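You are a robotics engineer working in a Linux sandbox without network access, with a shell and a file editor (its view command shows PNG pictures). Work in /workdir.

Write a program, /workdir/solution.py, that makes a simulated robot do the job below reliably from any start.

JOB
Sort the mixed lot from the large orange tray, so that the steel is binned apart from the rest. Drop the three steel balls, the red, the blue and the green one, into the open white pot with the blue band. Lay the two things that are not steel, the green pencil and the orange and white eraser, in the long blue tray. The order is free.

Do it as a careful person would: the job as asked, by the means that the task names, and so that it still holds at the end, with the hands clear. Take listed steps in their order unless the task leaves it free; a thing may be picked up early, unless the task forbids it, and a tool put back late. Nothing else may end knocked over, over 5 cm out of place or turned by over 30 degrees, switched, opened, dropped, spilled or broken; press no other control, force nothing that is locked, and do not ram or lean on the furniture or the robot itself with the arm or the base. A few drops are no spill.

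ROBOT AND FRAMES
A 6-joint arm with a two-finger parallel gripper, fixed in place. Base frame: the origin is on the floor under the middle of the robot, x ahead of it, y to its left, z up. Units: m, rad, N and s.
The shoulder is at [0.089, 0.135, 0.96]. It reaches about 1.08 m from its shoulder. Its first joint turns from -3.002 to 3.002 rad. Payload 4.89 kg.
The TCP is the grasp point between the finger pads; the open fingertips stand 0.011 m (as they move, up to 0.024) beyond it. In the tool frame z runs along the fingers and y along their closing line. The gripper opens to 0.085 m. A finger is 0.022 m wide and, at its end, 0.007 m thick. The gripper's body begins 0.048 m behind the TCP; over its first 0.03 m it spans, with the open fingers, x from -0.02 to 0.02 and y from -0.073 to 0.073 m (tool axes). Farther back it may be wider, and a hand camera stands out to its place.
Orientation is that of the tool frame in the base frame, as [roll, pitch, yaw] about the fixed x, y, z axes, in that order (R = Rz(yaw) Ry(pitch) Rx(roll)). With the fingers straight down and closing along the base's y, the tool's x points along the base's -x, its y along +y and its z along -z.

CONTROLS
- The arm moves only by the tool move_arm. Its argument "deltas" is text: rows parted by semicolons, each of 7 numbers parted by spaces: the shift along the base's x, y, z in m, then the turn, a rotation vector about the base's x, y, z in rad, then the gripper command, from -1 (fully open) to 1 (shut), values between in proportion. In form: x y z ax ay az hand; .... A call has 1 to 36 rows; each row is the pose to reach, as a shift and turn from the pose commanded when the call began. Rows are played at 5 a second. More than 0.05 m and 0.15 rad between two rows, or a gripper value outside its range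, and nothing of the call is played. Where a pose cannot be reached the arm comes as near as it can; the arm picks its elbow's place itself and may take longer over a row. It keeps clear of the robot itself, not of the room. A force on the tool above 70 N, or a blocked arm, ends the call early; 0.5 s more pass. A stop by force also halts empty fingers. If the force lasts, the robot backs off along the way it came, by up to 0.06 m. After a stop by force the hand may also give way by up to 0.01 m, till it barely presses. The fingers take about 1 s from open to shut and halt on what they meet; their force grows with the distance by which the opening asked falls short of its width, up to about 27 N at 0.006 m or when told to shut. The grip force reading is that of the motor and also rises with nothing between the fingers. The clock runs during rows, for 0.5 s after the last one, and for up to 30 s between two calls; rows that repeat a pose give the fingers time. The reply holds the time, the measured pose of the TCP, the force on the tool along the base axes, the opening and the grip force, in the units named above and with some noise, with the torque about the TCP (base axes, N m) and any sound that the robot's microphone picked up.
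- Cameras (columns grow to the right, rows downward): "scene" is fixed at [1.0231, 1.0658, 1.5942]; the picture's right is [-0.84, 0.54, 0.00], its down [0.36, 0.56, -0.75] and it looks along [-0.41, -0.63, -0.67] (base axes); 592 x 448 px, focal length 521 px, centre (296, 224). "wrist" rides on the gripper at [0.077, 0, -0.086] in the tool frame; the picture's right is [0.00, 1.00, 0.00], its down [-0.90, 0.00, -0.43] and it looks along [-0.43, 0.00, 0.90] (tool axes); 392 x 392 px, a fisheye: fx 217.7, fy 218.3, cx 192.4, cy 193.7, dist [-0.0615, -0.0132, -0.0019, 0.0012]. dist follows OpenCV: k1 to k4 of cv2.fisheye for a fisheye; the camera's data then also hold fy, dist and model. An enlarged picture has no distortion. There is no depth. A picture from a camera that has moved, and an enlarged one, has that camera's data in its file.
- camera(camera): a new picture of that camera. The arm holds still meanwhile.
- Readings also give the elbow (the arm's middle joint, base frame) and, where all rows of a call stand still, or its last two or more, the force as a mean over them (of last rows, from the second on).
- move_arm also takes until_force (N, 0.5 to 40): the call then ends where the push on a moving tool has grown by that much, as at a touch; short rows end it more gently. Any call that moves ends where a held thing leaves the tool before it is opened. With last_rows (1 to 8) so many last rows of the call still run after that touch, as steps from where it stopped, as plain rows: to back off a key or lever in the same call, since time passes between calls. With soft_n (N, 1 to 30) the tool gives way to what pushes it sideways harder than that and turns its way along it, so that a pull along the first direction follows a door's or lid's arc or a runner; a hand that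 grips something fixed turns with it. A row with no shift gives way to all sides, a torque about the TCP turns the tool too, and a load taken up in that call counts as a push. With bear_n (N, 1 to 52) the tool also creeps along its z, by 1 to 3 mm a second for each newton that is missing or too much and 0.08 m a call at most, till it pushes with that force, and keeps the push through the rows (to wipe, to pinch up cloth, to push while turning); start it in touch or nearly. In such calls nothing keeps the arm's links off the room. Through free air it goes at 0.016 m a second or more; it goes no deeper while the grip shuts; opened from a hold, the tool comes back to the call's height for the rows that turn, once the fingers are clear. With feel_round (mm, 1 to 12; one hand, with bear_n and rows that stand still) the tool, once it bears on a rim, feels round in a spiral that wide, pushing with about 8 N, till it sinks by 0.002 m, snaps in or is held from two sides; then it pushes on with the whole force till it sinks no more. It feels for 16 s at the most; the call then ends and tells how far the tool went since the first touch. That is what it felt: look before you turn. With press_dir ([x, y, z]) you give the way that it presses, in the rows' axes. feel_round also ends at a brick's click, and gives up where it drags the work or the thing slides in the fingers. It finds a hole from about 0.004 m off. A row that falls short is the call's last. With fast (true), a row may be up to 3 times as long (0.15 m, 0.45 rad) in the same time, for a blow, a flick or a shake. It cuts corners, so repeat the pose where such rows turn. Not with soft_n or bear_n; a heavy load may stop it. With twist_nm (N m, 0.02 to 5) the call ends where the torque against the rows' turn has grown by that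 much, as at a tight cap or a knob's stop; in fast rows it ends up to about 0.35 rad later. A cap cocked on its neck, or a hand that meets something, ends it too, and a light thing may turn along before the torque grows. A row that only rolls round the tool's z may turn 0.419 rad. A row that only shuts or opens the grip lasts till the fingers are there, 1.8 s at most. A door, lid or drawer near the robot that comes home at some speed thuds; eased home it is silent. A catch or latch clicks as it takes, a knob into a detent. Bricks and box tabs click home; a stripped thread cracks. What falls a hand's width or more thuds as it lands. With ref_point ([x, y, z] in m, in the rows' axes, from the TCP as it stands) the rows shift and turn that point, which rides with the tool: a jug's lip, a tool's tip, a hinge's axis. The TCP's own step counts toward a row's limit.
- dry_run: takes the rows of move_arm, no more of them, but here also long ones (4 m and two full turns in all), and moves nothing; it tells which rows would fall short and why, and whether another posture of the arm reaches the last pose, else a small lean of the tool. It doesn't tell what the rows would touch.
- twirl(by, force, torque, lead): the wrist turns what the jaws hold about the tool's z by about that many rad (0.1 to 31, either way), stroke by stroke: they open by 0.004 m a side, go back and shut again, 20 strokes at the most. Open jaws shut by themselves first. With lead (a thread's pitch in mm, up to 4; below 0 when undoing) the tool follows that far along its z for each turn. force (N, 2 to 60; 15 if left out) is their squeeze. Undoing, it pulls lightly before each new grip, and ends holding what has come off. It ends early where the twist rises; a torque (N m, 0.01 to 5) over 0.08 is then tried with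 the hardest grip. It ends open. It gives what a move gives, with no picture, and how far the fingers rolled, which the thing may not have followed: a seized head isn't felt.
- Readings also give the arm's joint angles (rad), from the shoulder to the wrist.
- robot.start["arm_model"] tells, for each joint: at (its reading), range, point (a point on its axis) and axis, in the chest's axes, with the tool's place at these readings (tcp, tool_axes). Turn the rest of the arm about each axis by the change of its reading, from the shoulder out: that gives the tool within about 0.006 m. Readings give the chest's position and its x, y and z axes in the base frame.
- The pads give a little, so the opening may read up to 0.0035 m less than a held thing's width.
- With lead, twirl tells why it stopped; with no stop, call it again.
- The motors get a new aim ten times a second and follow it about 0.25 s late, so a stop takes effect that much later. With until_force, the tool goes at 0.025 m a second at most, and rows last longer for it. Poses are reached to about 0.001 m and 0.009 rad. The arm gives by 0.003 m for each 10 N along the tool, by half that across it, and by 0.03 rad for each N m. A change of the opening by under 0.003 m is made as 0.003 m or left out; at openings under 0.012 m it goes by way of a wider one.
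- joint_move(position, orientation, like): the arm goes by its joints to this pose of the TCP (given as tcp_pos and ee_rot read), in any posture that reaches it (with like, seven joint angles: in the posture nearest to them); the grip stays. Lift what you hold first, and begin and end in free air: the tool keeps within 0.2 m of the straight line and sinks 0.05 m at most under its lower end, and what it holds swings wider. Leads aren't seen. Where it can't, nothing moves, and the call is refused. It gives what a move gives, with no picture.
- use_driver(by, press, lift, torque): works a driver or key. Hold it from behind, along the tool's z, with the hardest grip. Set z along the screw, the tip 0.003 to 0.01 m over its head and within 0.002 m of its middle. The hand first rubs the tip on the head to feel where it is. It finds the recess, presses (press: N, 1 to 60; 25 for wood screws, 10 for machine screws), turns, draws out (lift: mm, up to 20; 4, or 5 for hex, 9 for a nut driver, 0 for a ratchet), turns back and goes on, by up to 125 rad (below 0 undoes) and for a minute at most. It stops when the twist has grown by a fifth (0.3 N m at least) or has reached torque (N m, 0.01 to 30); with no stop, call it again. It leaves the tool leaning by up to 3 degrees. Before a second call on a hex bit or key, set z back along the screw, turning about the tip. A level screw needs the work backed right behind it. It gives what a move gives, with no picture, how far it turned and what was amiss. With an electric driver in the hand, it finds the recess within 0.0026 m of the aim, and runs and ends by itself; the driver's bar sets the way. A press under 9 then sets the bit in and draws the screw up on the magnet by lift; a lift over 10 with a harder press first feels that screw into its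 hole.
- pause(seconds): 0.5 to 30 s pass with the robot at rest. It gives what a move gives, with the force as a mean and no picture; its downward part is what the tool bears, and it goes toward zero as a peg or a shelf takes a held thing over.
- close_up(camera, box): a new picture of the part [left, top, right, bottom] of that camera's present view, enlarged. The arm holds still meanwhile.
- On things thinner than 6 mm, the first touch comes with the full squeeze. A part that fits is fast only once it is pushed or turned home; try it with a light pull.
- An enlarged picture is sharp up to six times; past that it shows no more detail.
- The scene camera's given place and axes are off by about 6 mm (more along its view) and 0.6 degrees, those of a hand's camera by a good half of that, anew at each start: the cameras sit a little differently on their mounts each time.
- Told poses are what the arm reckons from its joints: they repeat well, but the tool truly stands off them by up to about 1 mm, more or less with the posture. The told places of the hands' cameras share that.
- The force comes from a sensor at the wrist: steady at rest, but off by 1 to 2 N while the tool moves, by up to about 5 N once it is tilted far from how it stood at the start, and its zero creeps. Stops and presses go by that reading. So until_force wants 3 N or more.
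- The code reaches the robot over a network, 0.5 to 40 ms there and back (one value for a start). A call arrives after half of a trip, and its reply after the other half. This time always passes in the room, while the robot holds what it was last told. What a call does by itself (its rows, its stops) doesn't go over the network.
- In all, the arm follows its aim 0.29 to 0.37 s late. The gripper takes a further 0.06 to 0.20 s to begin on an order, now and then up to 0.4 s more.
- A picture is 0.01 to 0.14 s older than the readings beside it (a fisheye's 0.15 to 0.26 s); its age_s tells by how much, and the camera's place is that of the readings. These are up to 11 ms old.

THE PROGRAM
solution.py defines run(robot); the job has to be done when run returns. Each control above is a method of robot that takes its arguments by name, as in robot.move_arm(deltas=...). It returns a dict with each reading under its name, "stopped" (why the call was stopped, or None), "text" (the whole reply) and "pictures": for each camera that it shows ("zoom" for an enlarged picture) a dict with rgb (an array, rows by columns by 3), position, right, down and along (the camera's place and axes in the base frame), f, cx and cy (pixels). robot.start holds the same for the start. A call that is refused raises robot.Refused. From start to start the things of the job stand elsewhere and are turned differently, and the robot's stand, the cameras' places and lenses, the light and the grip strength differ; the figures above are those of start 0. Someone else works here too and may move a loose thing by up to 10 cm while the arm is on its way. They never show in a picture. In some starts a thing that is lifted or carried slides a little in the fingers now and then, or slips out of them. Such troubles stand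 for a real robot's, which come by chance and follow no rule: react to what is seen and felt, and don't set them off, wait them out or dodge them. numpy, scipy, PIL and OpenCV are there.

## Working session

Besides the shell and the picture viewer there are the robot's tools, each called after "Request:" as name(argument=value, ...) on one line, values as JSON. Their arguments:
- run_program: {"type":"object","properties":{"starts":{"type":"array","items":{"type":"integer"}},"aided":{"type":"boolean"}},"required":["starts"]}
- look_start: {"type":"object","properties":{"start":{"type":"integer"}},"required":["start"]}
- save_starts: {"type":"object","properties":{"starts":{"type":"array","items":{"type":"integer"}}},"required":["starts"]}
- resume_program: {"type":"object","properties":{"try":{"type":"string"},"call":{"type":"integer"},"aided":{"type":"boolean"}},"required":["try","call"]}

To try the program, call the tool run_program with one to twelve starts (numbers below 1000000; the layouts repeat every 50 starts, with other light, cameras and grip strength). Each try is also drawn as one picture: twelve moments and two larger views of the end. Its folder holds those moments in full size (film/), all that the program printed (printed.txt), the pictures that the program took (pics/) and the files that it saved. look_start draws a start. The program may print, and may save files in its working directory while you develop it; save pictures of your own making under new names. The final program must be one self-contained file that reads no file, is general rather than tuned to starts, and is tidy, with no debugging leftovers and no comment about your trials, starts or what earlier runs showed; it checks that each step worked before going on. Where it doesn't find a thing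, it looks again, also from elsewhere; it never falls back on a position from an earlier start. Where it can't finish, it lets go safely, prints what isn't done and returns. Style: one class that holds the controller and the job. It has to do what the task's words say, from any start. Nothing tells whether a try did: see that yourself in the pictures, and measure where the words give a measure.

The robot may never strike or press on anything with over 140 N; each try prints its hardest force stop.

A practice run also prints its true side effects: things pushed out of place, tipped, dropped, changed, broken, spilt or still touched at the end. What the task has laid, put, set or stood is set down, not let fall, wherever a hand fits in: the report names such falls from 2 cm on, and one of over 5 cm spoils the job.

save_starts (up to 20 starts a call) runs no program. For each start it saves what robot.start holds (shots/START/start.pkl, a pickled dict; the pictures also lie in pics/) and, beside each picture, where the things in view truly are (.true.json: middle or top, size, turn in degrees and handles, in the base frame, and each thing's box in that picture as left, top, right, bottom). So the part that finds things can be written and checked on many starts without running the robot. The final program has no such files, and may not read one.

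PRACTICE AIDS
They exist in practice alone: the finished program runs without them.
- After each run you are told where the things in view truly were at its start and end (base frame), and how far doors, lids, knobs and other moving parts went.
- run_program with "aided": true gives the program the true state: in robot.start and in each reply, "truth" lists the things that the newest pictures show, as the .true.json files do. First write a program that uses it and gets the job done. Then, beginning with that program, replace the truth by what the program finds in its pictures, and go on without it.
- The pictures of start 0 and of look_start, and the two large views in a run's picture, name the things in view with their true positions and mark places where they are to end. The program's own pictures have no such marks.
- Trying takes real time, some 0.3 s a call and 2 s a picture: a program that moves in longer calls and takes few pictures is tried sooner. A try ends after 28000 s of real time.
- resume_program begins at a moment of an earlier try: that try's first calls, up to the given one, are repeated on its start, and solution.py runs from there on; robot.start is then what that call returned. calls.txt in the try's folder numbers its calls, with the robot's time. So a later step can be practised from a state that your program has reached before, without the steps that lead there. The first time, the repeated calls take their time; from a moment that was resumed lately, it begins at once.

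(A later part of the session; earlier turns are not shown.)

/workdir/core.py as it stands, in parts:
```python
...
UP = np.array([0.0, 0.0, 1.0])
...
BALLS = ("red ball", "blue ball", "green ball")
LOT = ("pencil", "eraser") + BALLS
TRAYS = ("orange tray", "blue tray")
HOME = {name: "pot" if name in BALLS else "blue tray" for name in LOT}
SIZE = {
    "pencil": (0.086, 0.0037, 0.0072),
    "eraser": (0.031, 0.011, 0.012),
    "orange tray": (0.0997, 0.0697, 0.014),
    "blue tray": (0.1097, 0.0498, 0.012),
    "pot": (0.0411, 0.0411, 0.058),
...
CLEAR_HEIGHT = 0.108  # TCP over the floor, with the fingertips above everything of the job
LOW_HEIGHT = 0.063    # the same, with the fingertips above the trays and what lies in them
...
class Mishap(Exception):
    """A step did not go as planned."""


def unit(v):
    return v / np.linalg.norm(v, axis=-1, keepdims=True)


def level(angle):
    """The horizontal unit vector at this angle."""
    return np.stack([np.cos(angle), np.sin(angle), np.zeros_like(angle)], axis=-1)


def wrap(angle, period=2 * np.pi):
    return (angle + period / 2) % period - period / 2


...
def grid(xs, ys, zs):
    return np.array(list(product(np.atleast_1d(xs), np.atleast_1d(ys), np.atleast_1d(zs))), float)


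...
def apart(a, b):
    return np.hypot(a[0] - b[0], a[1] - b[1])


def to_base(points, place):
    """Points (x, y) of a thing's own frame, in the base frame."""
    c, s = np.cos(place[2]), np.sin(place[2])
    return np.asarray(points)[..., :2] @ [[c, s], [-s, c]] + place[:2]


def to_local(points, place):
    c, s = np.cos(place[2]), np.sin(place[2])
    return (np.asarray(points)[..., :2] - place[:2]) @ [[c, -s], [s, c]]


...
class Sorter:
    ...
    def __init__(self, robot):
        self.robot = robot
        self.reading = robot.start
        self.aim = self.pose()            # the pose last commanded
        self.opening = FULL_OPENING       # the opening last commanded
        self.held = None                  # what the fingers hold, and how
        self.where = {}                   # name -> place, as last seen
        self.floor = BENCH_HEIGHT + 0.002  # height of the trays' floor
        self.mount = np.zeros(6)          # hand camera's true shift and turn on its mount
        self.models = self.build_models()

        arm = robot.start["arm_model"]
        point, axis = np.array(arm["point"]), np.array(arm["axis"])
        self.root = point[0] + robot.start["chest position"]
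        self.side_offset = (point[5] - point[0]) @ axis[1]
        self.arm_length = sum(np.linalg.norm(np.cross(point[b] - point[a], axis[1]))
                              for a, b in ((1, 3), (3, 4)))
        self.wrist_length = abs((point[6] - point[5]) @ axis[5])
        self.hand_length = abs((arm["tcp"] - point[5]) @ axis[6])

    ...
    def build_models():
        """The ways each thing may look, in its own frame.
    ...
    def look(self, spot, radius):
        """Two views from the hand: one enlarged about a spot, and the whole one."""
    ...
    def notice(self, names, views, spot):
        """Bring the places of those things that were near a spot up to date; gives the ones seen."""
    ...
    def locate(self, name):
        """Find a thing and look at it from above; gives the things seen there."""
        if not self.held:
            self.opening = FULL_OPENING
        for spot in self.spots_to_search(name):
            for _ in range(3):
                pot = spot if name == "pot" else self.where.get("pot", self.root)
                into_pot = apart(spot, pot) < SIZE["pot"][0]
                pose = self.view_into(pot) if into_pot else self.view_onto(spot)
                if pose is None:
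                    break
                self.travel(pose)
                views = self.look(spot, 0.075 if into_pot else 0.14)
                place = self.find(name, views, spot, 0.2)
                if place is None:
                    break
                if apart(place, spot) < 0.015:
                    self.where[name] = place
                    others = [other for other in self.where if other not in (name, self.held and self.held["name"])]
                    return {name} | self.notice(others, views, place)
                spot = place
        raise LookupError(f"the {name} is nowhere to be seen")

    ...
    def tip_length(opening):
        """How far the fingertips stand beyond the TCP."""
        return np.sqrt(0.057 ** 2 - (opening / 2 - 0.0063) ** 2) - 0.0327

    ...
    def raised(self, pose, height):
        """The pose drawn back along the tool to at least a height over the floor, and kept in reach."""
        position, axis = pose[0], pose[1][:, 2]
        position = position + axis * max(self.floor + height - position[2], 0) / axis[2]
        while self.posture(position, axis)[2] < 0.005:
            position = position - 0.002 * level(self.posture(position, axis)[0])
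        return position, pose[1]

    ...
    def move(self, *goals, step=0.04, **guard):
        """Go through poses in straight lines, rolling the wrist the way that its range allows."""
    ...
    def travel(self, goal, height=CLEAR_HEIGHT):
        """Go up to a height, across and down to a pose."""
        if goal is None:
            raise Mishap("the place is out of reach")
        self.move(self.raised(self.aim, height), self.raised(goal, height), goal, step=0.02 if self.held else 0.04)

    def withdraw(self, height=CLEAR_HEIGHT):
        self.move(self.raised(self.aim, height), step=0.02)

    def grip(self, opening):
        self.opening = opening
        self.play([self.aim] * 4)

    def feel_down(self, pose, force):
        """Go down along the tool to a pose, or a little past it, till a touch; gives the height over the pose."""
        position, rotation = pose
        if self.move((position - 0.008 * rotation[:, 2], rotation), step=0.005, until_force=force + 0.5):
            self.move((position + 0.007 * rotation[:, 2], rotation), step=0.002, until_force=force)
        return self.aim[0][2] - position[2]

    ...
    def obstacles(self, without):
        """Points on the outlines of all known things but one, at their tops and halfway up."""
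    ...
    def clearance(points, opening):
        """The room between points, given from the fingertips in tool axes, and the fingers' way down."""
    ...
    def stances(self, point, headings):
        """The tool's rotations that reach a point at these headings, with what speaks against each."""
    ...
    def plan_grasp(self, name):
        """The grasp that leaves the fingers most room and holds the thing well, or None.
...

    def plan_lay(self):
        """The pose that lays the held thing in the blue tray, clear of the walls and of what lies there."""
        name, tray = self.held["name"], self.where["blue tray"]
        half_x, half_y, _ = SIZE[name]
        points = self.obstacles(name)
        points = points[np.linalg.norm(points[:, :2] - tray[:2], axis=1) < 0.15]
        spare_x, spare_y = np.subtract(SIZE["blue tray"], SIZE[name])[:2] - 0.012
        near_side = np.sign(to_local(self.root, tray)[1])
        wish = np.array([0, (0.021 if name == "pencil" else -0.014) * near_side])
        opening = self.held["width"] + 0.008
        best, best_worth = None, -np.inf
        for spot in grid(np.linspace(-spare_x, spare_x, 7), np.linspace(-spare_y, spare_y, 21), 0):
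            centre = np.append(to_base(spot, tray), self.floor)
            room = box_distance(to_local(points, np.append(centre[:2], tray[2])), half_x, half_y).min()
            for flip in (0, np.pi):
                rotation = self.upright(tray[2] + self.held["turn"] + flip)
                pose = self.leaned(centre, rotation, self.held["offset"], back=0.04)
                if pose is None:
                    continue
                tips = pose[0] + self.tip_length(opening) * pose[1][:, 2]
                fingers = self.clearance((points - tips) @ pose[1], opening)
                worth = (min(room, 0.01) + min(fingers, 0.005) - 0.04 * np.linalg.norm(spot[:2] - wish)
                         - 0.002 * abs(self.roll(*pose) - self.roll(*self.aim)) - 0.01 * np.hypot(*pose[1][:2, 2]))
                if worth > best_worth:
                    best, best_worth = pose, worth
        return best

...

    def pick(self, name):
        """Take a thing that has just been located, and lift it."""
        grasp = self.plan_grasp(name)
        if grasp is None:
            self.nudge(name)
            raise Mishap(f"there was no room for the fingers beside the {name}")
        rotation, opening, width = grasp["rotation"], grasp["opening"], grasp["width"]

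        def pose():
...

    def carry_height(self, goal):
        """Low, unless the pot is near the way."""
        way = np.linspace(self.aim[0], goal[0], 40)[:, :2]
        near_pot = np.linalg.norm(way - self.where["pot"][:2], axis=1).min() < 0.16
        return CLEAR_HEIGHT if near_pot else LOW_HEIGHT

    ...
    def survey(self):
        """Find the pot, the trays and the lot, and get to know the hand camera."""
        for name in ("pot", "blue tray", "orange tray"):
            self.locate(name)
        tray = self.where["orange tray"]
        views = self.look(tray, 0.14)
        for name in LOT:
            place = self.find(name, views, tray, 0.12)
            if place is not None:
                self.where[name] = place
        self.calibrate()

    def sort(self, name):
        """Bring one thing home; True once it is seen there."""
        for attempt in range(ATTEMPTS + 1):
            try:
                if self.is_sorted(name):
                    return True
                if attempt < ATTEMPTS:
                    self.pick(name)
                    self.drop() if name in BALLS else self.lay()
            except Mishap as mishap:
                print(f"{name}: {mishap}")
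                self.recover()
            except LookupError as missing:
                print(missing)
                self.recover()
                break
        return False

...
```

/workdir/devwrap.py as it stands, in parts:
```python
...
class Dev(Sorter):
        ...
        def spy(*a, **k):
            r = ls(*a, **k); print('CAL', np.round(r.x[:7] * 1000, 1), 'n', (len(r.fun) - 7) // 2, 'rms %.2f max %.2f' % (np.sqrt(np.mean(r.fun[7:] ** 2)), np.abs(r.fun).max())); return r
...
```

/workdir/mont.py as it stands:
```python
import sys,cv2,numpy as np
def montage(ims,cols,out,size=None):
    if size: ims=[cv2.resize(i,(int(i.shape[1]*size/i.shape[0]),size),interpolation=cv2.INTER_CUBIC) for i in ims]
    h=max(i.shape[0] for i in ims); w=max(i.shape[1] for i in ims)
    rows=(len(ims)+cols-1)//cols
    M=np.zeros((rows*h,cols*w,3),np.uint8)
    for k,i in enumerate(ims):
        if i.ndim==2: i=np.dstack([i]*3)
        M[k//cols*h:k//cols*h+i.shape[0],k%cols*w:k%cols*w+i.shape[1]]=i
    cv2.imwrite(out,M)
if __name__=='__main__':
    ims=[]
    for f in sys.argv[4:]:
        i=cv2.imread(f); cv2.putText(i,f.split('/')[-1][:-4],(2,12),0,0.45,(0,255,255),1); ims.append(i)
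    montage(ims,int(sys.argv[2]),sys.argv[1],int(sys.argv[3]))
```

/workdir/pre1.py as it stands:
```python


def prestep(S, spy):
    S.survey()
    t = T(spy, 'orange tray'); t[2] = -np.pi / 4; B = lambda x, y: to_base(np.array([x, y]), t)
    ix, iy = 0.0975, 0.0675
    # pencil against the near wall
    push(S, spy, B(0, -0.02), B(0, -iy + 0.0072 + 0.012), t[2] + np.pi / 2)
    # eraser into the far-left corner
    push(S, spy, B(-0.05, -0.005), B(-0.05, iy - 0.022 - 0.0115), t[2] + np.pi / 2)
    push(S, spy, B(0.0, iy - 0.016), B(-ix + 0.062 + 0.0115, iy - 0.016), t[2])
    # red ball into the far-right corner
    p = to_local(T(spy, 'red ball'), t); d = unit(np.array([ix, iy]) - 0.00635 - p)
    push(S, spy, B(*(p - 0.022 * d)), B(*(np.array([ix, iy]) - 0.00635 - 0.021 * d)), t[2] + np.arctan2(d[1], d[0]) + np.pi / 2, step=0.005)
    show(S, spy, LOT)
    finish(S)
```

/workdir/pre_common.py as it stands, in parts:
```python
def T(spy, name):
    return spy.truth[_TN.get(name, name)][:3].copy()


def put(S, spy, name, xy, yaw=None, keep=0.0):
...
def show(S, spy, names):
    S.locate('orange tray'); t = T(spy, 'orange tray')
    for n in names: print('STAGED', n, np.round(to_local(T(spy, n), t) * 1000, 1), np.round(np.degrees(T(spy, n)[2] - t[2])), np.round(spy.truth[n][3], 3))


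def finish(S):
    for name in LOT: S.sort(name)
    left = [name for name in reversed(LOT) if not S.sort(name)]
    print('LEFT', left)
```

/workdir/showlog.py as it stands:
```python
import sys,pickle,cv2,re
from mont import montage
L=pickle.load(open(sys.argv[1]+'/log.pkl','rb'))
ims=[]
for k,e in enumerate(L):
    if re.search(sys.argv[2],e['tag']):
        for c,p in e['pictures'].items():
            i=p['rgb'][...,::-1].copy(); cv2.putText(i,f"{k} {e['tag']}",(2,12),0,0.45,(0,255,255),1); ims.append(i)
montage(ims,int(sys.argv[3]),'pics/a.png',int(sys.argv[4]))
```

Request:
run_program(starts=[18,22], aided=true)

```text
start 18: the program ran to its end; ended at 218 s after 183 calls; force stops 0; side effects: none; picture: runs/011_start18/film.png
truly, at the start (base frame, m): red ball middle [0.725, 0.534, 0.808], turned -45.0 degrees; ball pot middle [0.936, 0.236, 0.83], turned -124.0 degrees; blue ball middle [0.693, 0.509, 0.808], turned -45.0 degrees; green ball middle [0.682, 0.562, 0.808], turned -45.0 degrees; eraser middle [0.636, 0.608, 0.808], turned -45.0 degrees; blue rail tray top [0.371, 0.783, 0.802], turned 69.0 degrees; pencil middle [0.626, 0.527, 0.806], turned -45.0 degrees
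truly, at the end (base frame, m): red ball middle [0.922, 0.252, 0.808], turned 51.0 degrees; ball pot middle [0.937, 0.236, 0.83], turned -124.0 degrees; blue ball middle [0.947, 0.228, 0.808], turned 117.0 degrees; green ball middle [0.936, 0.236, 0.808], turned -62.0 degrees; blue rail tray top [0.371, 0.783, 0.802], turned 69.0 degrees; green lever middle [1.061, 0.495, 0.858], turned to -0.0 degrees (shut 0.0, open 360.0); long rail middle [1.145, 0.41, 0.891], turned -45.0 degrees; red wire middle [1.091, 0.455, 0.814]; black wire middle [1.087, 0.459, 0.811]; ball lift middle [1.061, 0.494, 0.856], turned -45.0 degrees; gold ball middle [1.061, 0.495, 0.814], turned -45.0 degrees; medium rail middle [0.997, 0.559, 0.818], turned -45.0 degrees; lift switch middle [1.109, 0.493, 0.82], slid to 0.0 (shut 0.0, open 0.005); lift battery box middle [1.109, 0.517, 0.811], turned -83.0 degrees; lift battery lid middle [1.108, 0.523, 0.818], turned -83.0 degrees; yellow release key middle [0.917, 0.618, 0.838], slid to -0.0 (shut 0.0, open 0.005)
truly, parts that move: green lever turns from 0 (shut) to 360 (open) degrees: -0 at the start, -0 to -0 on the way, -0 at the end; bench scale tare button slides from 0 (shut) to 2 (open) mm: -0 at the start, -0 to -0 on the way, -0 at the end; yellow release key slides from 0 (shut) to 5 (open) mm: -0 at the start, -0 to -0 on the way, -0 at the end; lift switch slides from 0 (shut) to 5 (open) mm: 0 at the start, 0 to 0 on the way, 0 at the end; test key slides from 0 (shut) to 3 (open) mm: -0 at the start, -0 to -0 on the way, -0 at the end
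LETGO from [0.7242762  0.53362393 0.9098177 ] to [0.93076317 0.2361399  0.9098177 ] speed 0.08000000000000002
BALL 62.1 [ 0.785       0.447      -0.73303829  0.806     ]
BALL 63.1 [ 0.785       0.447      -0.73303829  0.806     ]
BALL 64.2 [ 0.785       0.447      -0.73303829  0.806     ]
BALL 65.2 [ 0.785       0.447      -0.73303829  0.806     ]
BALL 66.2 [ 0.785       0.447      -0.73303829  0.806     ]
BALL 67.3 [ 0.785       0.447      -0.73303829  0.806     ]
LETGO from [0.69267079 0.50961673 0.9098177 ] to [0.93076317 0.2361399  0.9098177 ] speed 0.04000000000000001
BALL 97.3 [ 0.786       0.403      -0.78539816  0.806     ]
BALL 98.3 [ 0.786       0.403      -0.78539816  0.806     ]
BALL 99.4 [ 0.786       0.403      -0.78539816  0.806     ]
BALL 100.4 [ 0.786       0.403      -0.78539816  0.806     ]
BALL 101.4 [ 0.786       0.403      -0.78539816  0.806     ]
BALL 102.5 [ 0.786       0.403      -0.78539816  0.806     ]
red ball True
blue ball True
green ball True
END 218.3 cpu 16

start 22: the program ran to its end; ended at 227 s after 192 calls; force stops 0; side effects: none; picture: runs/011_start22/film.png
truly, at the start (base frame, m): red ball middle [0.689, 0.499, 0.808], turned -45.0 degrees; ball pot middle [0.876, 0.227, 0.83], turned -3.0 degrees; blue ball middle [0.658, 0.474, 0.808], turned -45.0 degrees; green ball middle [0.647, 0.527, 0.808], turned -45.0 degrees; eraser middle [0.601, 0.573, 0.808], turned -45.0 degrees; blue rail tray top [0.394, 0.704, 0.802], turned 15.0 degrees; pencil middle [0.59, 0.491, 0.806], turned -45.0 degrees
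truly, at the end (base frame, m): red ball middle [0.874, 0.211, 0.808], turned 3.0 degrees; ball pot middle [0.876, 0.227, 0.83], turned -3.0 degrees; blue ball middle [0.867, 0.247, 0.808], turned -41.0 degrees; green ball middle [0.877, 0.228, 0.808], turned -54.0 degrees; eraser middle [0.601, 0.573, 0.808], turned -45.0 degrees; blue rail tray top [0.394, 0.704, 0.802], turned 15.0 degrees; pencil middle [0.59, 0.491, 0.806], turned -45.0 degrees; green lever middle [1.025, 0.46, 0.858], turned to -0.0 degrees (shut 0.0, open 360.0); ball lift middle [1.026, 0.459, 0.856], turned -45.0 degrees; black wire middle [1.052, 0.423, 0.811]; red wire middle [1.056, 0.42, 0.814]; gold ball middle [1.025, 0.46, 0.814], turned -45.0 degrees; medium rail middle [0.962, 0.523, 0.818], turned -45.0 degrees; lift switch middle [1.074, 0.457, 0.82], slid to 0.0 (shut 0.0, open 0.005); yellow release key middle [0.882, 0.583, 0.838], slid to -0.0 (shut 0.0, open 0.005); orange block tray middle [0.619, 0.52, 0.808], turned -45.0 degrees
truly, parts that move: bench scale tare button slides from 0 (shut) to 2 (open) mm: -0 at the start, -0 to -0 on the way, -0 at the end; yellow release key slides from 0 (shut) to 5 (open) mm: -0 at the start, -0 to -0 on the way, -0 at the end; teal release key slides from 0 (shut) to 5 (open) mm: -0 at the start, -0 to -0 on the way, -0 at the end; green lever turns from 0 (shut) to 360 (open) degrees: -0 at the start, -0 to -0 on the way, -0 at the end; lift switch slides from 0 (shut) to 5 (open) mm: 0 at the start, 0 to 0 on the way, 0 at the end
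LETGO from [0.68855237 0.49898196 0.90961465] to [0.87119333 0.2259337  0.90961465] speed 0.08000000000000002
BALL 60.9 [ 0.743       0.42       -0.71558499  0.806     ]
BALL 61.9 [ 0.743       0.42       -0.71558499  0.806     ]
BALL 63.0 [ 0.743       0.42       -0.71558499  0.806     ]
BALL 64.0 [ 0.743       0.42       -0.71558499  0.806     ]
BALL 65.1 [ 0.743       0.42       -0.71558499  0.806     ]
BALL 66.1 [ 0.743       0.42       -0.71558499  0.806     ]
LETGO from [0.65709741 0.47456517 0.90961465] to [0.87119333 0.2259337  0.90961465] speed 0.04000000000000001
BALL 95.8 [ 0.738       0.378      -0.78539816  0.806     ]
BALL 96.9 [ 0.738       0.378      -0.78539816  0.806     ]
BALL 97.9 [ 0.738       0.378      -0.78539816  0.806     ]
BALL 98.9 [ 0.738       0.378      -0.78539816  0.806     ]
BALL 100.0 [ 0.738       0.378      -0.78539816  0.806     ]
BALL 101.0 [ 0.738       0.378      -0.78539816  0.806     ]
red ball True
blue ball True
green ball True
END 227.3 cpu 16
```

```bash
cd /workdir && cat core.py devwrap.py pre_common.py pre1.py > solution.py; python3 -c "import solution"
```

```text
(no output)
```

Request:
run_program(starts=[18,22], aided=true)

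```text
start 18: the program ran to its end; ended at 624 s after 359 calls; force stops 0; side effects: none; picture: runs/012_start18/film.png
truly, at the start (base frame, m): red ball middle [0.725, 0.534, 0.808], turned -45.0 degrees; ball pot middle [0.936, 0.236, 0.83], turned -124.0 degrees; blue ball middle [0.693, 0.509, 0.808], turned -45.0 degrees; green ball middle [0.682, 0.562, 0.808], turned -45.0 degrees; eraser middle [0.636, 0.608, 0.808], turned -45.0 degrees; blue rail tray top [0.371, 0.783, 0.802], turned 69.0 degrees; pencil middle [0.626, 0.527, 0.806], turned -45.0 degrees
truly, at the end (base frame, m): red ball middle [0.916, 0.237, 0.808], turned 164.0 degrees; ball pot middle [0.937, 0.237, 0.83], turned -124.0 degrees; blue ball middle [0.954, 0.244, 0.808], turned -36.0 degrees; green ball middle [0.938, 0.237, 0.808], turned -74.0 degrees; eraser middle [0.382, 0.778, 0.808], turned -111.0 degrees; blue rail tray top [0.371, 0.783, 0.802], turned 69.0 degrees; pencil middle [0.614, 0.514, 0.806], turned -45.0 degrees; orange block tray middle [0.654, 0.555, 0.808], turned -45.0 degrees; wooden ball dish middle [0.767, 0.725, 0.811], turned -45.0 degrees; silver ball middle [0.764, 0.741, 0.811], turned -45.0 degrees; grey battery middle [0.69, 0.792, 0.807], turned 33.0 degrees; orange battery middle [0.639, 0.813, 0.807], turned -41.0 degrees; yellow battery tray middle [0.668, 0.81, 0.805], turned -39.0 degrees; yellow release key middle [0.917, 0.618, 0.838], slid to -0.0 (shut 0.0, open 0.005); orange battery middle [0.661, 0.835, 0.807], turned -53.0 degrees; start tile middle [0.933, 0.622, 0.825], turned -45.0 degrees
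truly, parts that move: green lever turns from 0 (shut) to 360 (open) degrees: -0 at the start, -0 to -0 on the way, -0 at the end; bench scale tare button slides from 0 (shut) to 2 (open) mm: -0 at the start, -0 to -0 on the way, -0 at the end; yellow release key slides from 0 (shut) to 5 (open) mm: -0 at the start, -0 to -0 on the way, -0 at the end; test key slides from 0 (shut) to 3 (open) mm: -0 at the start, -0 to -0 on the way, -0 at the end; teal release key slides from 0 (shut) to 5 (open) mm: -0 at the start, -0 to -0 on the way, -0 at the end
STAGED pencil [ -0.  -63.6] 0.0 0.806
STAGED eraser [-65.8  55.9] 0.0 0.808
STAGED red ball [91.2 61.5] -9.0 0.808
STAGED blue ball [60.1 -4.9] 0.0 0.808
STAGED green ball [14.8 24.7] 0.0 0.808
pencil: there was no room for the fingers beside the pencil
pencil: there was no room for the fingers beside the pencil
pencil: there was no room for the fingers beside the pencil
pencil: there was no room for the fingers beside the pencil
pencil: there was no room for the fingers beside the pencil
pencil: there was no room for the fingers beside the pencil
pencil: there was no room for the fingers beside the pencil
pencil: there was no room for the fingers beside the pencil
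eraser: there was no room for the fingers beside the eraser
eraser: there was no room for the fingers beside the eraser
red ball: there was no room for the fingers beside the red ball
red ball: stopped in row 3: the held thing left the tool; the commanded pose is now the measured one
red ball: there was no room for the fingers beside the red ball
pencil: there was no room for the fingers beside the pencil
pencil: there was no room for the fingers beside the pencil
pencil: there was no room for the fingers beside the pencil
pencil: there was no room for the fingers beside the pencil
pencil: there was no room for the fingers beside the pencil
pencil: there was no room for the fingers beside the pencil
pencil: there was no room for the fingers beside the pencil
pencil: there was no room for the fingers beside the pencil
LEFT ['pencil']
END 623.9 cpu 71

start 22: the program ran to its end; ended at 572 s after 341 calls; force stops 0; side effects: block tray was pushed out of place; picture: runs/012_start22/film.png
truly, at the start (base frame, m): red ball middle [0.689, 0.499, 0.808], turned -45.0 degrees; ball pot middle [0.876, 0.227, 0.83], turned -3.0 degrees; blue ball middle [0.658, 0.474, 0.808], turned -45.0 degrees; green ball middle [0.647, 0.527, 0.808], turned -45.0 degrees; eraser middle [0.601, 0.573, 0.808], turned -45.0 degrees; blue rail tray top [0.394, 0.704, 0.802], turned 15.0 degrees; pencil middle [0.59, 0.491, 0.806], turned -45.0 degrees
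truly, at the end (base frame, m): ball pot middle [0.875, 0.227, 0.83], turned -3.0 degrees; blue ball middle [0.87, 0.201, 0.808], turned 62.0 degrees; green ball middle [0.876, 0.226, 0.808], turned -77.0 degrees; eraser middle [0.392, 0.718, 0.808], turned 14.0 degrees; blue rail tray top [0.394, 0.704, 0.802], turned 15.0 degrees; pencil middle [0.397, 0.684, 0.806], turned 15.0 degrees; blue rail tray middle [0.394, 0.704, 0.807], turned 15.0 degrees; orange battery middle [0.603, 0.778, 0.807], turned -41.0 degrees; yellow battery tray middle [0.633, 0.774, 0.805], turned -39.0 degrees; orange battery middle [0.625, 0.8, 0.807], turned -53.0 degrees; grey battery middle [0.655, 0.757, 0.807], turned 33.0 degrees; orange block tray middle [0.553, 0.449, 0.808], turned -39.0 degrees; silver ball middle [0.728, 0.706, 0.811], turned -45.0 degrees; wooden ball dish middle [0.732, 0.689, 0.811], turned -45.0 degrees; bench scale middle [0.537, 0.99, 0.809], turned -40.0 degrees; battery tester middle [0.74, 0.836, 0.808], turned -37.0 degrees
truly, parts that move: bench scale tare button slides from 0 (shut) to 2 (open) mm: -0 at the start, -0 to -0 on the way, -0 at the end; yellow release key slides from 0 (shut) to 5 (open) mm: -0 at the start, -0 to -0 on the way, -0 at the end; teal release key slides from 0 (shut) to 5 (open) mm: -0 at the start, -0 to -0 on the way, -0 at the end; green lever turns from 0 (shut) to 360 (open) degrees: -0 at the start, -0 to -0 on the way, -0 at the end; test key slides from 0 (shut) to 3 (open) mm: -0 at the start, -0 to -0 on the way, -0 at the end
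STAGED pencil [ -0.  -62.2] 0.0 0.806
STAGED eraser [-54.4 -33.2] 18.0 0.808
STAGED red ball [89.8 58.7] -28.0 0.808
STAGED blue ball [60.1 -4.9] 0.0 0.808
STAGED green ball [14.8 24.7] 0.0 0.808
pencil: there was no room for the fingers beside the pencil
pencil: there was no room for the fingers beside the pencil
pencil: there was no room for the fingers beside the pencil
pencil: stopped in row 2: the held thing left the tool; the commanded pose is now the measured one
pencil: there was no room for the fingers beside the pencil
pencil: there was no room for the fingers beside the pencil
pencil: there was no room for the fingers beside the pencil
pencil: there was no room for the fingers beside the pencil
eraser: stopped in row 14: the held thing left the tool; the commanded pose is now the measured one
red ball: stopped in row 3: the held thing left the tool; the commanded pose is now the measured one
red ball: there was no room for the fingers beside the red ball
pencil: there was no room for the fingers beside the pencil
pencil: there was no room for the fingers beside the pencil
LEFT []
END 572.1 cpu 72
```

```bash
cd /workdir && for s in 18 22; do echo == $s; sed -n '/STAGED green/,$p' runs/012_start$s/dev.txt | grep -v 'find' | cut -c1-190 | head -64; done; python3 showlog.py runs/012_start18 'locate_(pencil|eraser|red ball)_zoom' 8 196
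```

```text
== 18
STAGED green ball [14.8 24.7] 0.0 0.808
GRASP pencil None t 0.1
  [104.7] touch h=0.6 z=0.8332 aimerr [-0.1 -0.4  0.1] xyerr [ 0.3 -0.1] F [-0.3, -0.6, 0.9] lean 0.00
pencil: there was no room for the fingers beside the pencil
GRASP pencil None t 0.1
  [122.2] touch h=0.6 z=0.8332 aimerr [ 0.1 -0.1  0.1] xyerr [0.4 0.1] F [0.3, -0.4, 1.0] lean 0.00
pencil: there was no room for the fingers beside the pencil
GRASP pencil None t 0.1
  [139.6] touch h=1.0 z=0.8336 aimerr [-0.6 -0.3 -0.2] xyerr [-0.8 -0.3] F [0.1, -0.4, 0.4] lean 0.00
pencil: there was no room for the fingers beside the pencil
GRASP pencil None t 0.1
  [157.1] touch h=0.6 z=0.8332 aimerr [-0.1 -0.  -0.3] xyerr [0.6 0.5] F [0.2, -0.9, 0.6] lean 0.00
pencil: there was no room for the fingers beside the pencil
GRASP pencil None t 0.1
  [174.6] touch h=0.4 z=0.8330 aimerr [-0.7 -0.7 -0.3] xyerr [-0.4 -0.3] F [0.2, -0.2, 1.1] lean 0.00
pencil: there was no room for the fingers beside the pencil
GRASP pencil None t 0.1
  [192.0] touch h=0.4 z=0.8330 aimerr [-0.4 -0.2  0.2] xyerr [-0.  -0.2] F [0.2, -0.6, 0.5] lean 0.00
pencil: there was no room for the fingers beside the pencil
GRASP pencil None t 0.1
  [209.1] touch h=0.5 z=0.8331 aimerr [-0.4 -0.  -0.3] xyerr [-0.   0.2] F [0.5, -0.6, 1.0] lean 0.00
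pencil: there was no room for the fingers beside the pencil
GRASP pencil None t 0.1
  [227.0] touch h=0.7 z=0.8333 aimerr [ 0.2 -0.6 -0.2] xyerr [ 0.5 -0.4] F [0.4, -0.4, 0.8] lean 0.00
pencil: there was no room for the fingers beside the pencil
GRASP eraser None t 0.0
  [248.3] touch h=0.1 z=0.8375 aimerr [-0.7 -0.5  0. ] xyerr [-0.8 -0.3] F [0.1, -0.7, 1.0] lean 0.00
   [250.6] TRUE eraser [ 0.647  0.641 -0.785  0.808] -> [0.647 0.63  0.808] -45.0 tilt 0
eraser: there was no room for the fingers beside the eraser
GRASP eraser None t 0.0
  [266.2] touch h=-0.0 z=0.8374 aimerr [0.2 0.  0.1] xyerr [0.1 0.3] F [0.2, -0.5, 0.4] lean 0.00
   [268.5] TRUE eraser [ 0.647  0.63  -0.785  0.808] -> [0.647 0.617 0.808] -45.0 tilt 0
eraser: there was no room for the fingers beside the eraser
GRASP eraser {'tips': [0.0, 0.0, 0.0], 'rotation': [0.0, 0.0, -1.0], 'opening': 0.026, 'width': 0.022, 'turn': 3.1416, 'room': 0.002} t 0.0
  [284.8] touch h=0.3 z=0.8257 aimerr [0.2 0.1 0. ] xyerr [-0.2 -0.3] F [0.1, -0.7, 0.7] lean 0.00
  [287.9] shut 0.022 F [0.1, -0.5, 0.4]
  [299.4] touch h=1.2 z=0.8278 aimerr [0.3 0.2 0. ] xyerr [0.2 0.5] F [-0.3, -0.6, 0.5] lean 0.00
  [300.7] let go eraser w 0.022 at [0.383 0.78  0.829] lean 0.00 F [0.2, -0.6, -0.1]
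GRASP red ball None t 0.2
  [322.1] touch h=0.6 z=0.8387 aimerr [-0.4 -1.  -0.2] xyerr [ 0.7 -0.4] F [-0.3, -0.3, 0.4] lean 0.00
   [324.3] TRUE red ball [ 0.762  0.533 -0.925  0.808] -> [0.754 0.534 0.808] -118.0 tilt 116
red ball: there was no room for the fingers beside the red ball
GRASP red ball None t 0.2
  [339.2] touch h=-0.0 z=0.8381 aimerr [-0.5 -0.5 -0.6] xyerr [-0.6 -0.6] F [0.1, -0.9, 1.4] lean 0.00
   [340.1] STOP stopped in row 3: the held thing left the tool; the commanded pose is now the measured one [0.7458, 0.5334, 0.8382] 0.0009  stopped in row 3: the held thing left the tool; th
red ball: stopped in row 3: the held thing left the tool; the commanded pose is now the measured one
GRASP red ball None t 0.3
  [354.9] touch h=0.4 z=0.8385 aimerr [-0.7  0.5  0.1] xyerr [-0.5  0.7] F [0.1, -0.6, 0.9] lean 0.00
   [357.1] TRUE red ball [ 0.751  0.533 -2.339  0.808] -> [0.744 0.533 0.808] -136.0 tilt 154
red ball: there was no room for the fingers beside the red ball
GRASP red ball {'tips': [-0.0069, 0.0009, 0.0], 'rotation': [0.0, 0.0, -1.0], 'opening': 0.0187, 'width': 0.0127, 'turn': 0.0, 'room': 0.003} t 0.3
  [376.4] touch h=0.3 z=0.8260 aimerr [ 0.3 -0.1 -0.4] xyerr [ 0.4 -0.1] F [0.1, -0.6, 0.6] lean 0.00
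  [379.5] shut 0.0123 F [0.0, -0.6, -0.1]
  [391.8] let go red ball w 0.0123 at [0.934 0.237 0.86 ] lean 0.10 F [0.0, -0.6, 0.2]
GRASP blue ball {'tips': [0.0, 0.0, 0.0], 'rotation': [0.0, 0.0, -1.0], 'opening': 0.0287, 'width': 0.0127, 'turn': 0.0, 'room': 0.008} t 0.3
  [412.6] touch h=0.5 z=0.8257 aimerr [ 0.5 -0.2  0.5] xyerr [-0.1 -0.4] F [0.1, -0.9, 0.9] lean 0.00
  [415.9] shut 0.0123 F [-0.1, -0.9, 0.0]
  [427.4] let go blue ball w 0.0123 at [0.934 0.237 0.86 ] lean 0.10 F [0.1, -0.4, 0.2]
   [429.0] TRUE red ball [0.929 0.232 1.292 0.808] -> [0.916 0.237 0.808] 164.0 tilt 116
   [429.0] TRUE blue ball [ 0.936  0.237 -1.169  0.841] -> [0.954 0.244 0.808] -36.0 tilt 69
GRASP green ball {'tips': [0.0, 0.0, 0.0], 'rotation': [0.0, 0.0, -1.0], 'opening': 0.0287, 'width': 0.0127, 'turn': 0.0, 'room': 0.008} t 0.2
  [449.6] touch h=0.3 z=0.8255 aimerr [-0.2 -0.4 -0.3] xyerr [-0.1 -0.1] F [0.5, -0.5, 0.6] lean 0.00
  [452.8] shut 0.0123 F [0.1, -0.6, 0.4]
  [464.8] let go green ball w 0.0123 at [0.935 0.237 0.86 ] lean 0.10 F [0.3, -0.7, 0.6]
== 22
STAGED green ball [14.8 24.7] 0.0 0.808
GRASP pencil None t 0.1
  [104.5] touch h=0.3 z=0.8331 aimerr [ 0. -0.  0.] xyerr [ 0.1 -0.1] F [-0.4, 0.5, 1.2] lean 0.00
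   [106.8] TRUE red ball [ 0.724  0.498 -1.274  0.808] -> [0.713 0.49  0.808] -78.0 tilt 74
   [106.8] TRUE blue ball [ 0.658  0.474 -0.785  0.808] -> [0.648 0.464 0.808] -44.0 tilt 8
   [106.8] TRUE green ball [ 0.647  0.527 -0.785  0.808] -> [0.636 0.517 0.808] -44.0 tilt 9
   [106.8] TRUE eraser [ 0.557  0.535 -0.471  0.808] -> [0.546 0.523 0.808] -26.0 tilt 0
   [106.8] TRUE pencil [ 0.575  0.476 -0.785  0.806] -> [0.565 0.464 0.806] -44.0 tilt 36
   [106.8] TRUE orange block tray [ 0.619  0.52  -0.785  0.808] -> [0.607 0.508 0.808] -44.0 tilt 0
pencil: there was no room for the fingers beside the pencil
GRASP pencil None t 0.1
  [125.0] touch h=0.2 z=0.8330 aimerr [ 0.2  0.3 -0.1] xyerr [0.2 0.7] F [-0.3, 0.1, 0.7] lean 0.00
   [127.3] TRUE red ball [ 0.712  0.49  -1.309  0.808] -> [0.7   0.48  0.808] -81.0 tilt 80
   [127.3] TRUE blue ball [ 0.647  0.464 -0.75   0.808] -> [0.636 0.453 0.808] -42.0 tilt 21
   [127.3] TRUE green ball [ 0.635  0.517 -0.768  0.808] -> [0.623 0.505 0.808] -42.0 tilt 18
   [127.3] TRUE eraser [ 0.545  0.523 -0.454  0.808] -> [0.533 0.509 0.808] -25.0 tilt 0
   [127.3] TRUE pencil [ 0.564  0.463 -0.768  0.806] -> [0.553 0.45  0.806] -42.0 tilt 36
   [127.3] TRUE orange block tray [ 0.606  0.507 -0.768  0.808] -> [0.593 0.495 0.808] -42.0 tilt 0
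pencil: there was no room for the fingers beside the pencil
GRASP pencil None t 0.1
  [146.3] touch h=0.2 z=0.8330 aimerr [ 0.  -0.2  0. ] xyerr [ 0.  -0.2] F [0.5, -0.2, 0.4] lean 0.00
   [148.6] TRUE red ball [ 0.699  0.48  -1.396  0.808] -> [0.687 0.468 0.808] -90.0 tilt 93
   [148.6] TRUE blue ball [ 0.636  0.453 -0.716  0.808] -> [0.626 0.443 0.808] -40.0 tilt 40
   [148.6] TRUE green ball [ 0.622  0.505 -0.733  0.808] -> [0.612 0.495 0.808] -41.0 tilt 31
   [148.6] TRUE eraser [ 0.533  0.509 -0.436  0.808] -> [0.522 0.498 0.808] -25.0 tilt 0
   [148.6] TRUE pencil [ 0.553  0.45  -0.733  0.806] -> [0.541 0.438 0.806] -42.0 tilt 54
   [148.6] TRUE orange block tray [ 0.593  0.494 -0.733  0.808] -> [0.581 0.482 0.808] -42.0 tilt 0
pencil: there was no room for the fingers beside the pencil
GRASP pencil None t 0.1
  [167.7] touch h=-0.4 z=0.8324 aimerr [-0.5  0.1  0.1] xyerr [-0.4  0.6] F [0.0, -0.2, 0.9] lean 0.00
   [168.5] STOP stopped in row 2: the held thing left the tool; the commanded pose is now the measured one [0.5405, 0.4398, 0.8331] 0.0012 d in row 2: the held thing left the tool; the comma
pencil: stopped in row 2: the held thing left the tool; the commanded pose is now the measured one
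GRASP pencil None t 0.1
  [185.5] touch h=-0.0 z=0.8328 aimerr [-0.   0.3 -0.3] xyerr [0.2 0.5] F [0.0, 0.0, 1.3] lean 0.00
   [187.8] TRUE red ball [ 0.686  0.467 -1.553  0.808] -> [0.674 0.456 0.808] -95.0 tilt 103
   [187.8] TRUE blue ball [ 0.625  0.442 -0.681  0.808] -> [0.616 0.433 0.808] -37.0 tilt 59
   [187.8] TRUE green ball [ 0.61   0.494 -0.698  0.808] -> [0.601 0.484 0.808] -38.0 tilt 48
   [187.8] TRUE eraser [ 0.521  0.496 -0.436  0.808] -> [0.511 0.485 0.808] -24.0 tilt 0
   [187.8] TRUE pencil [ 0.54   0.436 -0.733  0.806] -> [0.53  0.425 0.806] -41.0 tilt 54
   [187.8] TRUE orange block tray [ 0.58   0.48  -0.733  0.808] -> [0.569 0.469 0.808] -41.0 tilt 0
pencil: there was no room for the fingers beside the pencil
GRASP pencil None t 0.1
  [207.2] touch h=-0.1 z=0.8327 aimerr [ 0.1 -0.6  0. ] xyerr [ 0.2 -0.4] F [-0.1, 0.2, 0.8] lean 0.00
pencil: there was no room for the fingers beside the pencil
GRASP pencil None t 0.1
  [226.8] touch h=0.6 z=0.8334 aimerr [-0.2  0.1  0.1] xyerr [-0.3 -0. ] F [0.2, -0.2, 1.0] lean 0.00
   [229.1] TRUE red ball [ 0.675  0.456 -1.658  0.808] -> [0.663 0.446 0.808] -98.0 tilt 118
   [229.1] TRUE blue ball [ 0.616  0.433 -0.646  0.808] -> [0.607 0.424 0.808] -33.0 tilt 73
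   [229.1] TRUE green ball [ 0.601  0.483 -0.663  0.808] -> [0.59  0.474 0.808] -34.0 tilt 61
   [229.1] TRUE eraser [ 0.511  0.484 -0.419  0.808] -> [0.501 0.472 0.808] -23.0 tilt 0
   [229.1] TRUE pencil [ 0.532  0.424 -0.716  0.806] -> [0.521 0.411 0.806] -40.0 tilt 68
   [229.1] TRUE orange block tray [ 0.57   0.469 -0.716  0.808] -> [0.559 0.457 0.808] -40.0 tilt 0
pencil: there was no room for the fingers beside the pencil
GRASP pencil None t 0.1
   [248.8] TRUE red ball [ 0.663  0.446 -1.71   0.808] -> [0.623 0.406 0.808] -5.0 tilt 94
   [248.8] TRUE blue ball [ 0.607  0.424 -0.576  0.808] -> [0.568 0.384 0.808] -57.0 tilt 68
   [248.8] TRUE green ball [ 0.59   0.474 -0.593  0.808] -> [0.55  0.433 0.808] -57.0 tilt 89
  [248.8] touch h=0.1 z=0.8329 aimerr [-0.3 -0.2 -0.5] xyerr [0.6 0.5] F [-0.5, 0.1, 0.0] lean 0.00
   [251.1] TRUE red ball [ 0.623  0.406 -0.087  0.808] -> [0.584 0.365 0.808] -54.0 tilt 55
   [251.1] TRUE green ball [ 0.55   0.433 -0.995  0.808] -> [0.569 0.448 0.808] -34.0 tilt 117
pencil: there was no room for the fingers beside the pencil
GRASP eraser {'tips': [0.0171, -0.0073, 0.0], 'rotation': [0.0, 0.0, -1.0], 'opening': 0.032, 'width': 0.022, 'turn': 3.1416, 'room': 0.0045} t 0.1
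  [275.4] touch h=-0.3 z=0.8249 aimerr [-0.5 -0.6  0.1] xyerr [-0.4 -0.8] F [0.4, -0.1, 0.9] lean 0.00
  [278.6] shut 0.022 F [-0.1, -0.1, -0.2]
```

```bash
cd /workdir && python3 - <<'E'
s=open('core.py').read()
a=s.index('    def pick(self, name):'); b=s.index('    def carry_height(self, goal):')
s=s[:a]+'''    def reach_down(self, name, tips, rotation, opening):
        """Hover over a thing, make sure of its place, then lower the fingers till they touch.

        `tips` is where the fingertips are to touch, from the thing's place. Gives how much higher they did.
        """
        def pose():
            return np.append(self.where[name][:2], self.floor) + tips - self.tip_length(opening) * rotation[:, 2], rotation

        self.grip(opening)
        for height in (CLEAR_HEIGHT, LOW_HEIGHT, LOW_HEIGHT):
            expected = self.where[name]
            self.travel(self.raised(pose(), LOW_HEIGHT), height)
            seen = self.notice([name], self.look(expected, SIZE[name][0] + 0.03), expected)
            along, across = np.abs(to_local(self.where[name], expected))
            shift = np.hypot(along / 4 if name == "pencil" else along, across)
            turn = 0 if name in BALLS else abs(wrap(self.where[name][2] - expected[2], np.pi))
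            if not seen or shift > 0.01 or turn > 0.08:
                raise Mishap("it has moved")
            if shift < 0.003:
                self.move(self.raised(pose(), LOW_HEIGHT - 0.004), step=0.01)
                return self.feel_down(pose(), 3.5)
        raise Mishap("it does not lie still")

    def pick(self, name):
        """Take a thing that has just been located, and lift it."""
        grasp = self.plan_grasp(name)
        if grasp is None:
            self.nudge(name)
            raise Mishap("there was no room for the fingers")
        rotation, opening, width = grasp["rotation"], grasp["opening"], grasp["width"]
        height = self.reach_down(name, grasp["tips"], rotation, opening)
        if height > 0.0045:
            raise Mishap("a finger met something on its way down")
        self.shift((0.001 + self.tip_length(width) - self.tip_length(opening)) * UP)
        self.grip(0)
        if not 0.4 * width < self.reading["grip_width"] < width + 0.003:
            self.grip(opening)
            raise Mishap("the fingers missed it")
        origin = np.append(self.where[name][:2], self.floor + height)
        self.held = dict(name=name, width=self.reading["grip_width"], turn=grasp["turn"],
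                         offset=(origin - self.aim[0]) @ rotation, taken_at=self.aim)
        self.withdraw(LOW_HEIGHT)

    def nudge(self, name):
        """Draw a thing away from what hems it in, with a fingertip on its top."""
        before = self.before_nudge.setdefault(name, dict(self.where))
        if any(apart(self.where[vessel], before[vessel]) > 0.022 for vessel in VESSELS):
            raise GiveUp("it cannot be freed without dragging something else along")
        tips, rotation, way = self.plan_nudge(name)
        self.reach_down(name, tips, rotation, 0.002)
        self.shift(0.02 * way, step=0.004)

'''+s[b:]
s=s.replace('''    def plan_lay(self):''','''    def plan_nudge(self, name):
        """Where and how the shut fingertips fit on a thing's top, and the way that frees it."""
        place, (half_x, half_y, top) = self.where[name], SIZE[name]
        origin = np.append(place[:2], self.floor)
        points = self.obstacles(name) - origin
        points = points[np.linalg.norm(points[:, :2], axis=1) < half_x + 0.07]
        best, best_worth = None, -np.inf
        for _, rotation, drawback in self.stances(origin, np.arange(48) * np.pi / 24):
            offsets = grid(np.linspace(-0.009, 0.009, 9), np.linspace(-0.005, 0.005, 5), 0)
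            tips = top * UP + offsets @ rotation.T
            room = self.clearance((points - tips[:, None]) @ rotation, 0.002)
            worth = np.minimum(room, 0.002) - 0.1 * np.linalg.norm(offsets, axis=1) - drawback
            if worth.max() > best_worth:
                best, best_worth = (tips[worth.argmax()], rotation), worth.max()
        if best is None or not len(points):
            raise GiveUp("it is out of reach")
        spine = level(place[2])
        away = np.outer(np.clip(points @ spine, half_y - half_x, half_x - half_y), spine) - points * (1, 1, 0)
        push = away / (np.linalg.norm(away, axis=1, keepdims=True) + 0.003) ** 4
        return (*best, unit(push.sum(axis=0)))

    def plan_lay(self):''')
s=s.replace('''    """A step did not go as planned."""
''','''    """A step did not go as planned, and may be tried again."""


class GiveUp(Exception):
    """There is no use in trying again."""
''')
s=s.replace('''HOME = {''','''VESSELS = ("pot", "blue tray", "orange tray")
HOME = {''')
s=s.replace('''        for name in ("pot", "blue tray", "orange tray"):''','''        for name in VESSELS:''')
s=s.replace('raise LookupError(','raise GiveUp(')
s=s.replace('''            except LookupError as missing:
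                print(missing)
''','''            except GiveUp as reason:
                print(f"{name}: {reason}")
''')
s=s.replace('''        self.models = self.build_models()
''','''        self.before_nudge = {}            # name -> all places, before that thing was first nudged
        self.models = self.build_models()
''')
open('core.py','w').write(s)
E
cat > pre3.py <<'E'


def prestep(S, spy):
    S.survey()
    t = T(spy, 'orange tray'); t[2] = -np.pi / 4; B = lambda x, y: to_base(np.array([x, y]), t)
    pot = T(spy, 'pot'); d = unit(t[:2] - pot[:2]); a = np.arctan2(d[1], d[0])
    # red ball against the pot
    put(S, spy, 'red ball', pot[:2] + d * 0.066, yaw=a)
    push(S, spy, pot[:2] + d * 0.09, pot[:2] + d * (0.0411 + 0.0127 + 0.0115), a, step=0.002)
    print('STAGED gap to pot', apart(T(spy, 'red ball'), T(spy, 'pot')) - 0.0411 - 0.00635)
    # blue ball against the outer wall of the orange tray
    put(S, spy, 'blue ball', B(0.0997 + 0.022, -0.03), yaw=t[2])
    push(S, spy, B(0.0997 + 0.045, -0.03), B(0.0997 + 0.0127 + 0.0115, -0.03), t[2], step=0.002)
    # green ball against the eraser
    push(S, spy, B(0.04, 0.025), B(-0.019 + 0.0127 + 0.0115, 0.025), t[2], step=0.002)
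    # pencil across the blue tray's long wall at a shallow angle
    b = T(spy, 'blue tray'); side = np.sign(to_local(S.root, b)[1])
    put(S, spy, 'pencil', to_base(np.array([0.0, side * 0.045]), b), yaw=b[2] + 0.2, keep=0.016)
    show(S, spy, LOT)
    finish(S)
E
cat > pre13.py <<'E'

_p1 = None
E
python3 - <<'E'
a=open('/workdir/pre1.py').read().replace('def prestep','def pre_a')
b=open('/workdir/pre3.py').read().replace('def prestep','def pre_b')
open('/workdir/pre13.py','w').write(a+b+'''

def prestep(S, spy):
    (pre_a if spy.start['tcp_pos'][0] > 0.4 else pre_b)(S, spy)
''')
E
cat core.py devwrap.py pre_common.py pre13.py > solution.py; python3 -c "import solution"
```

```text
(no output)
```

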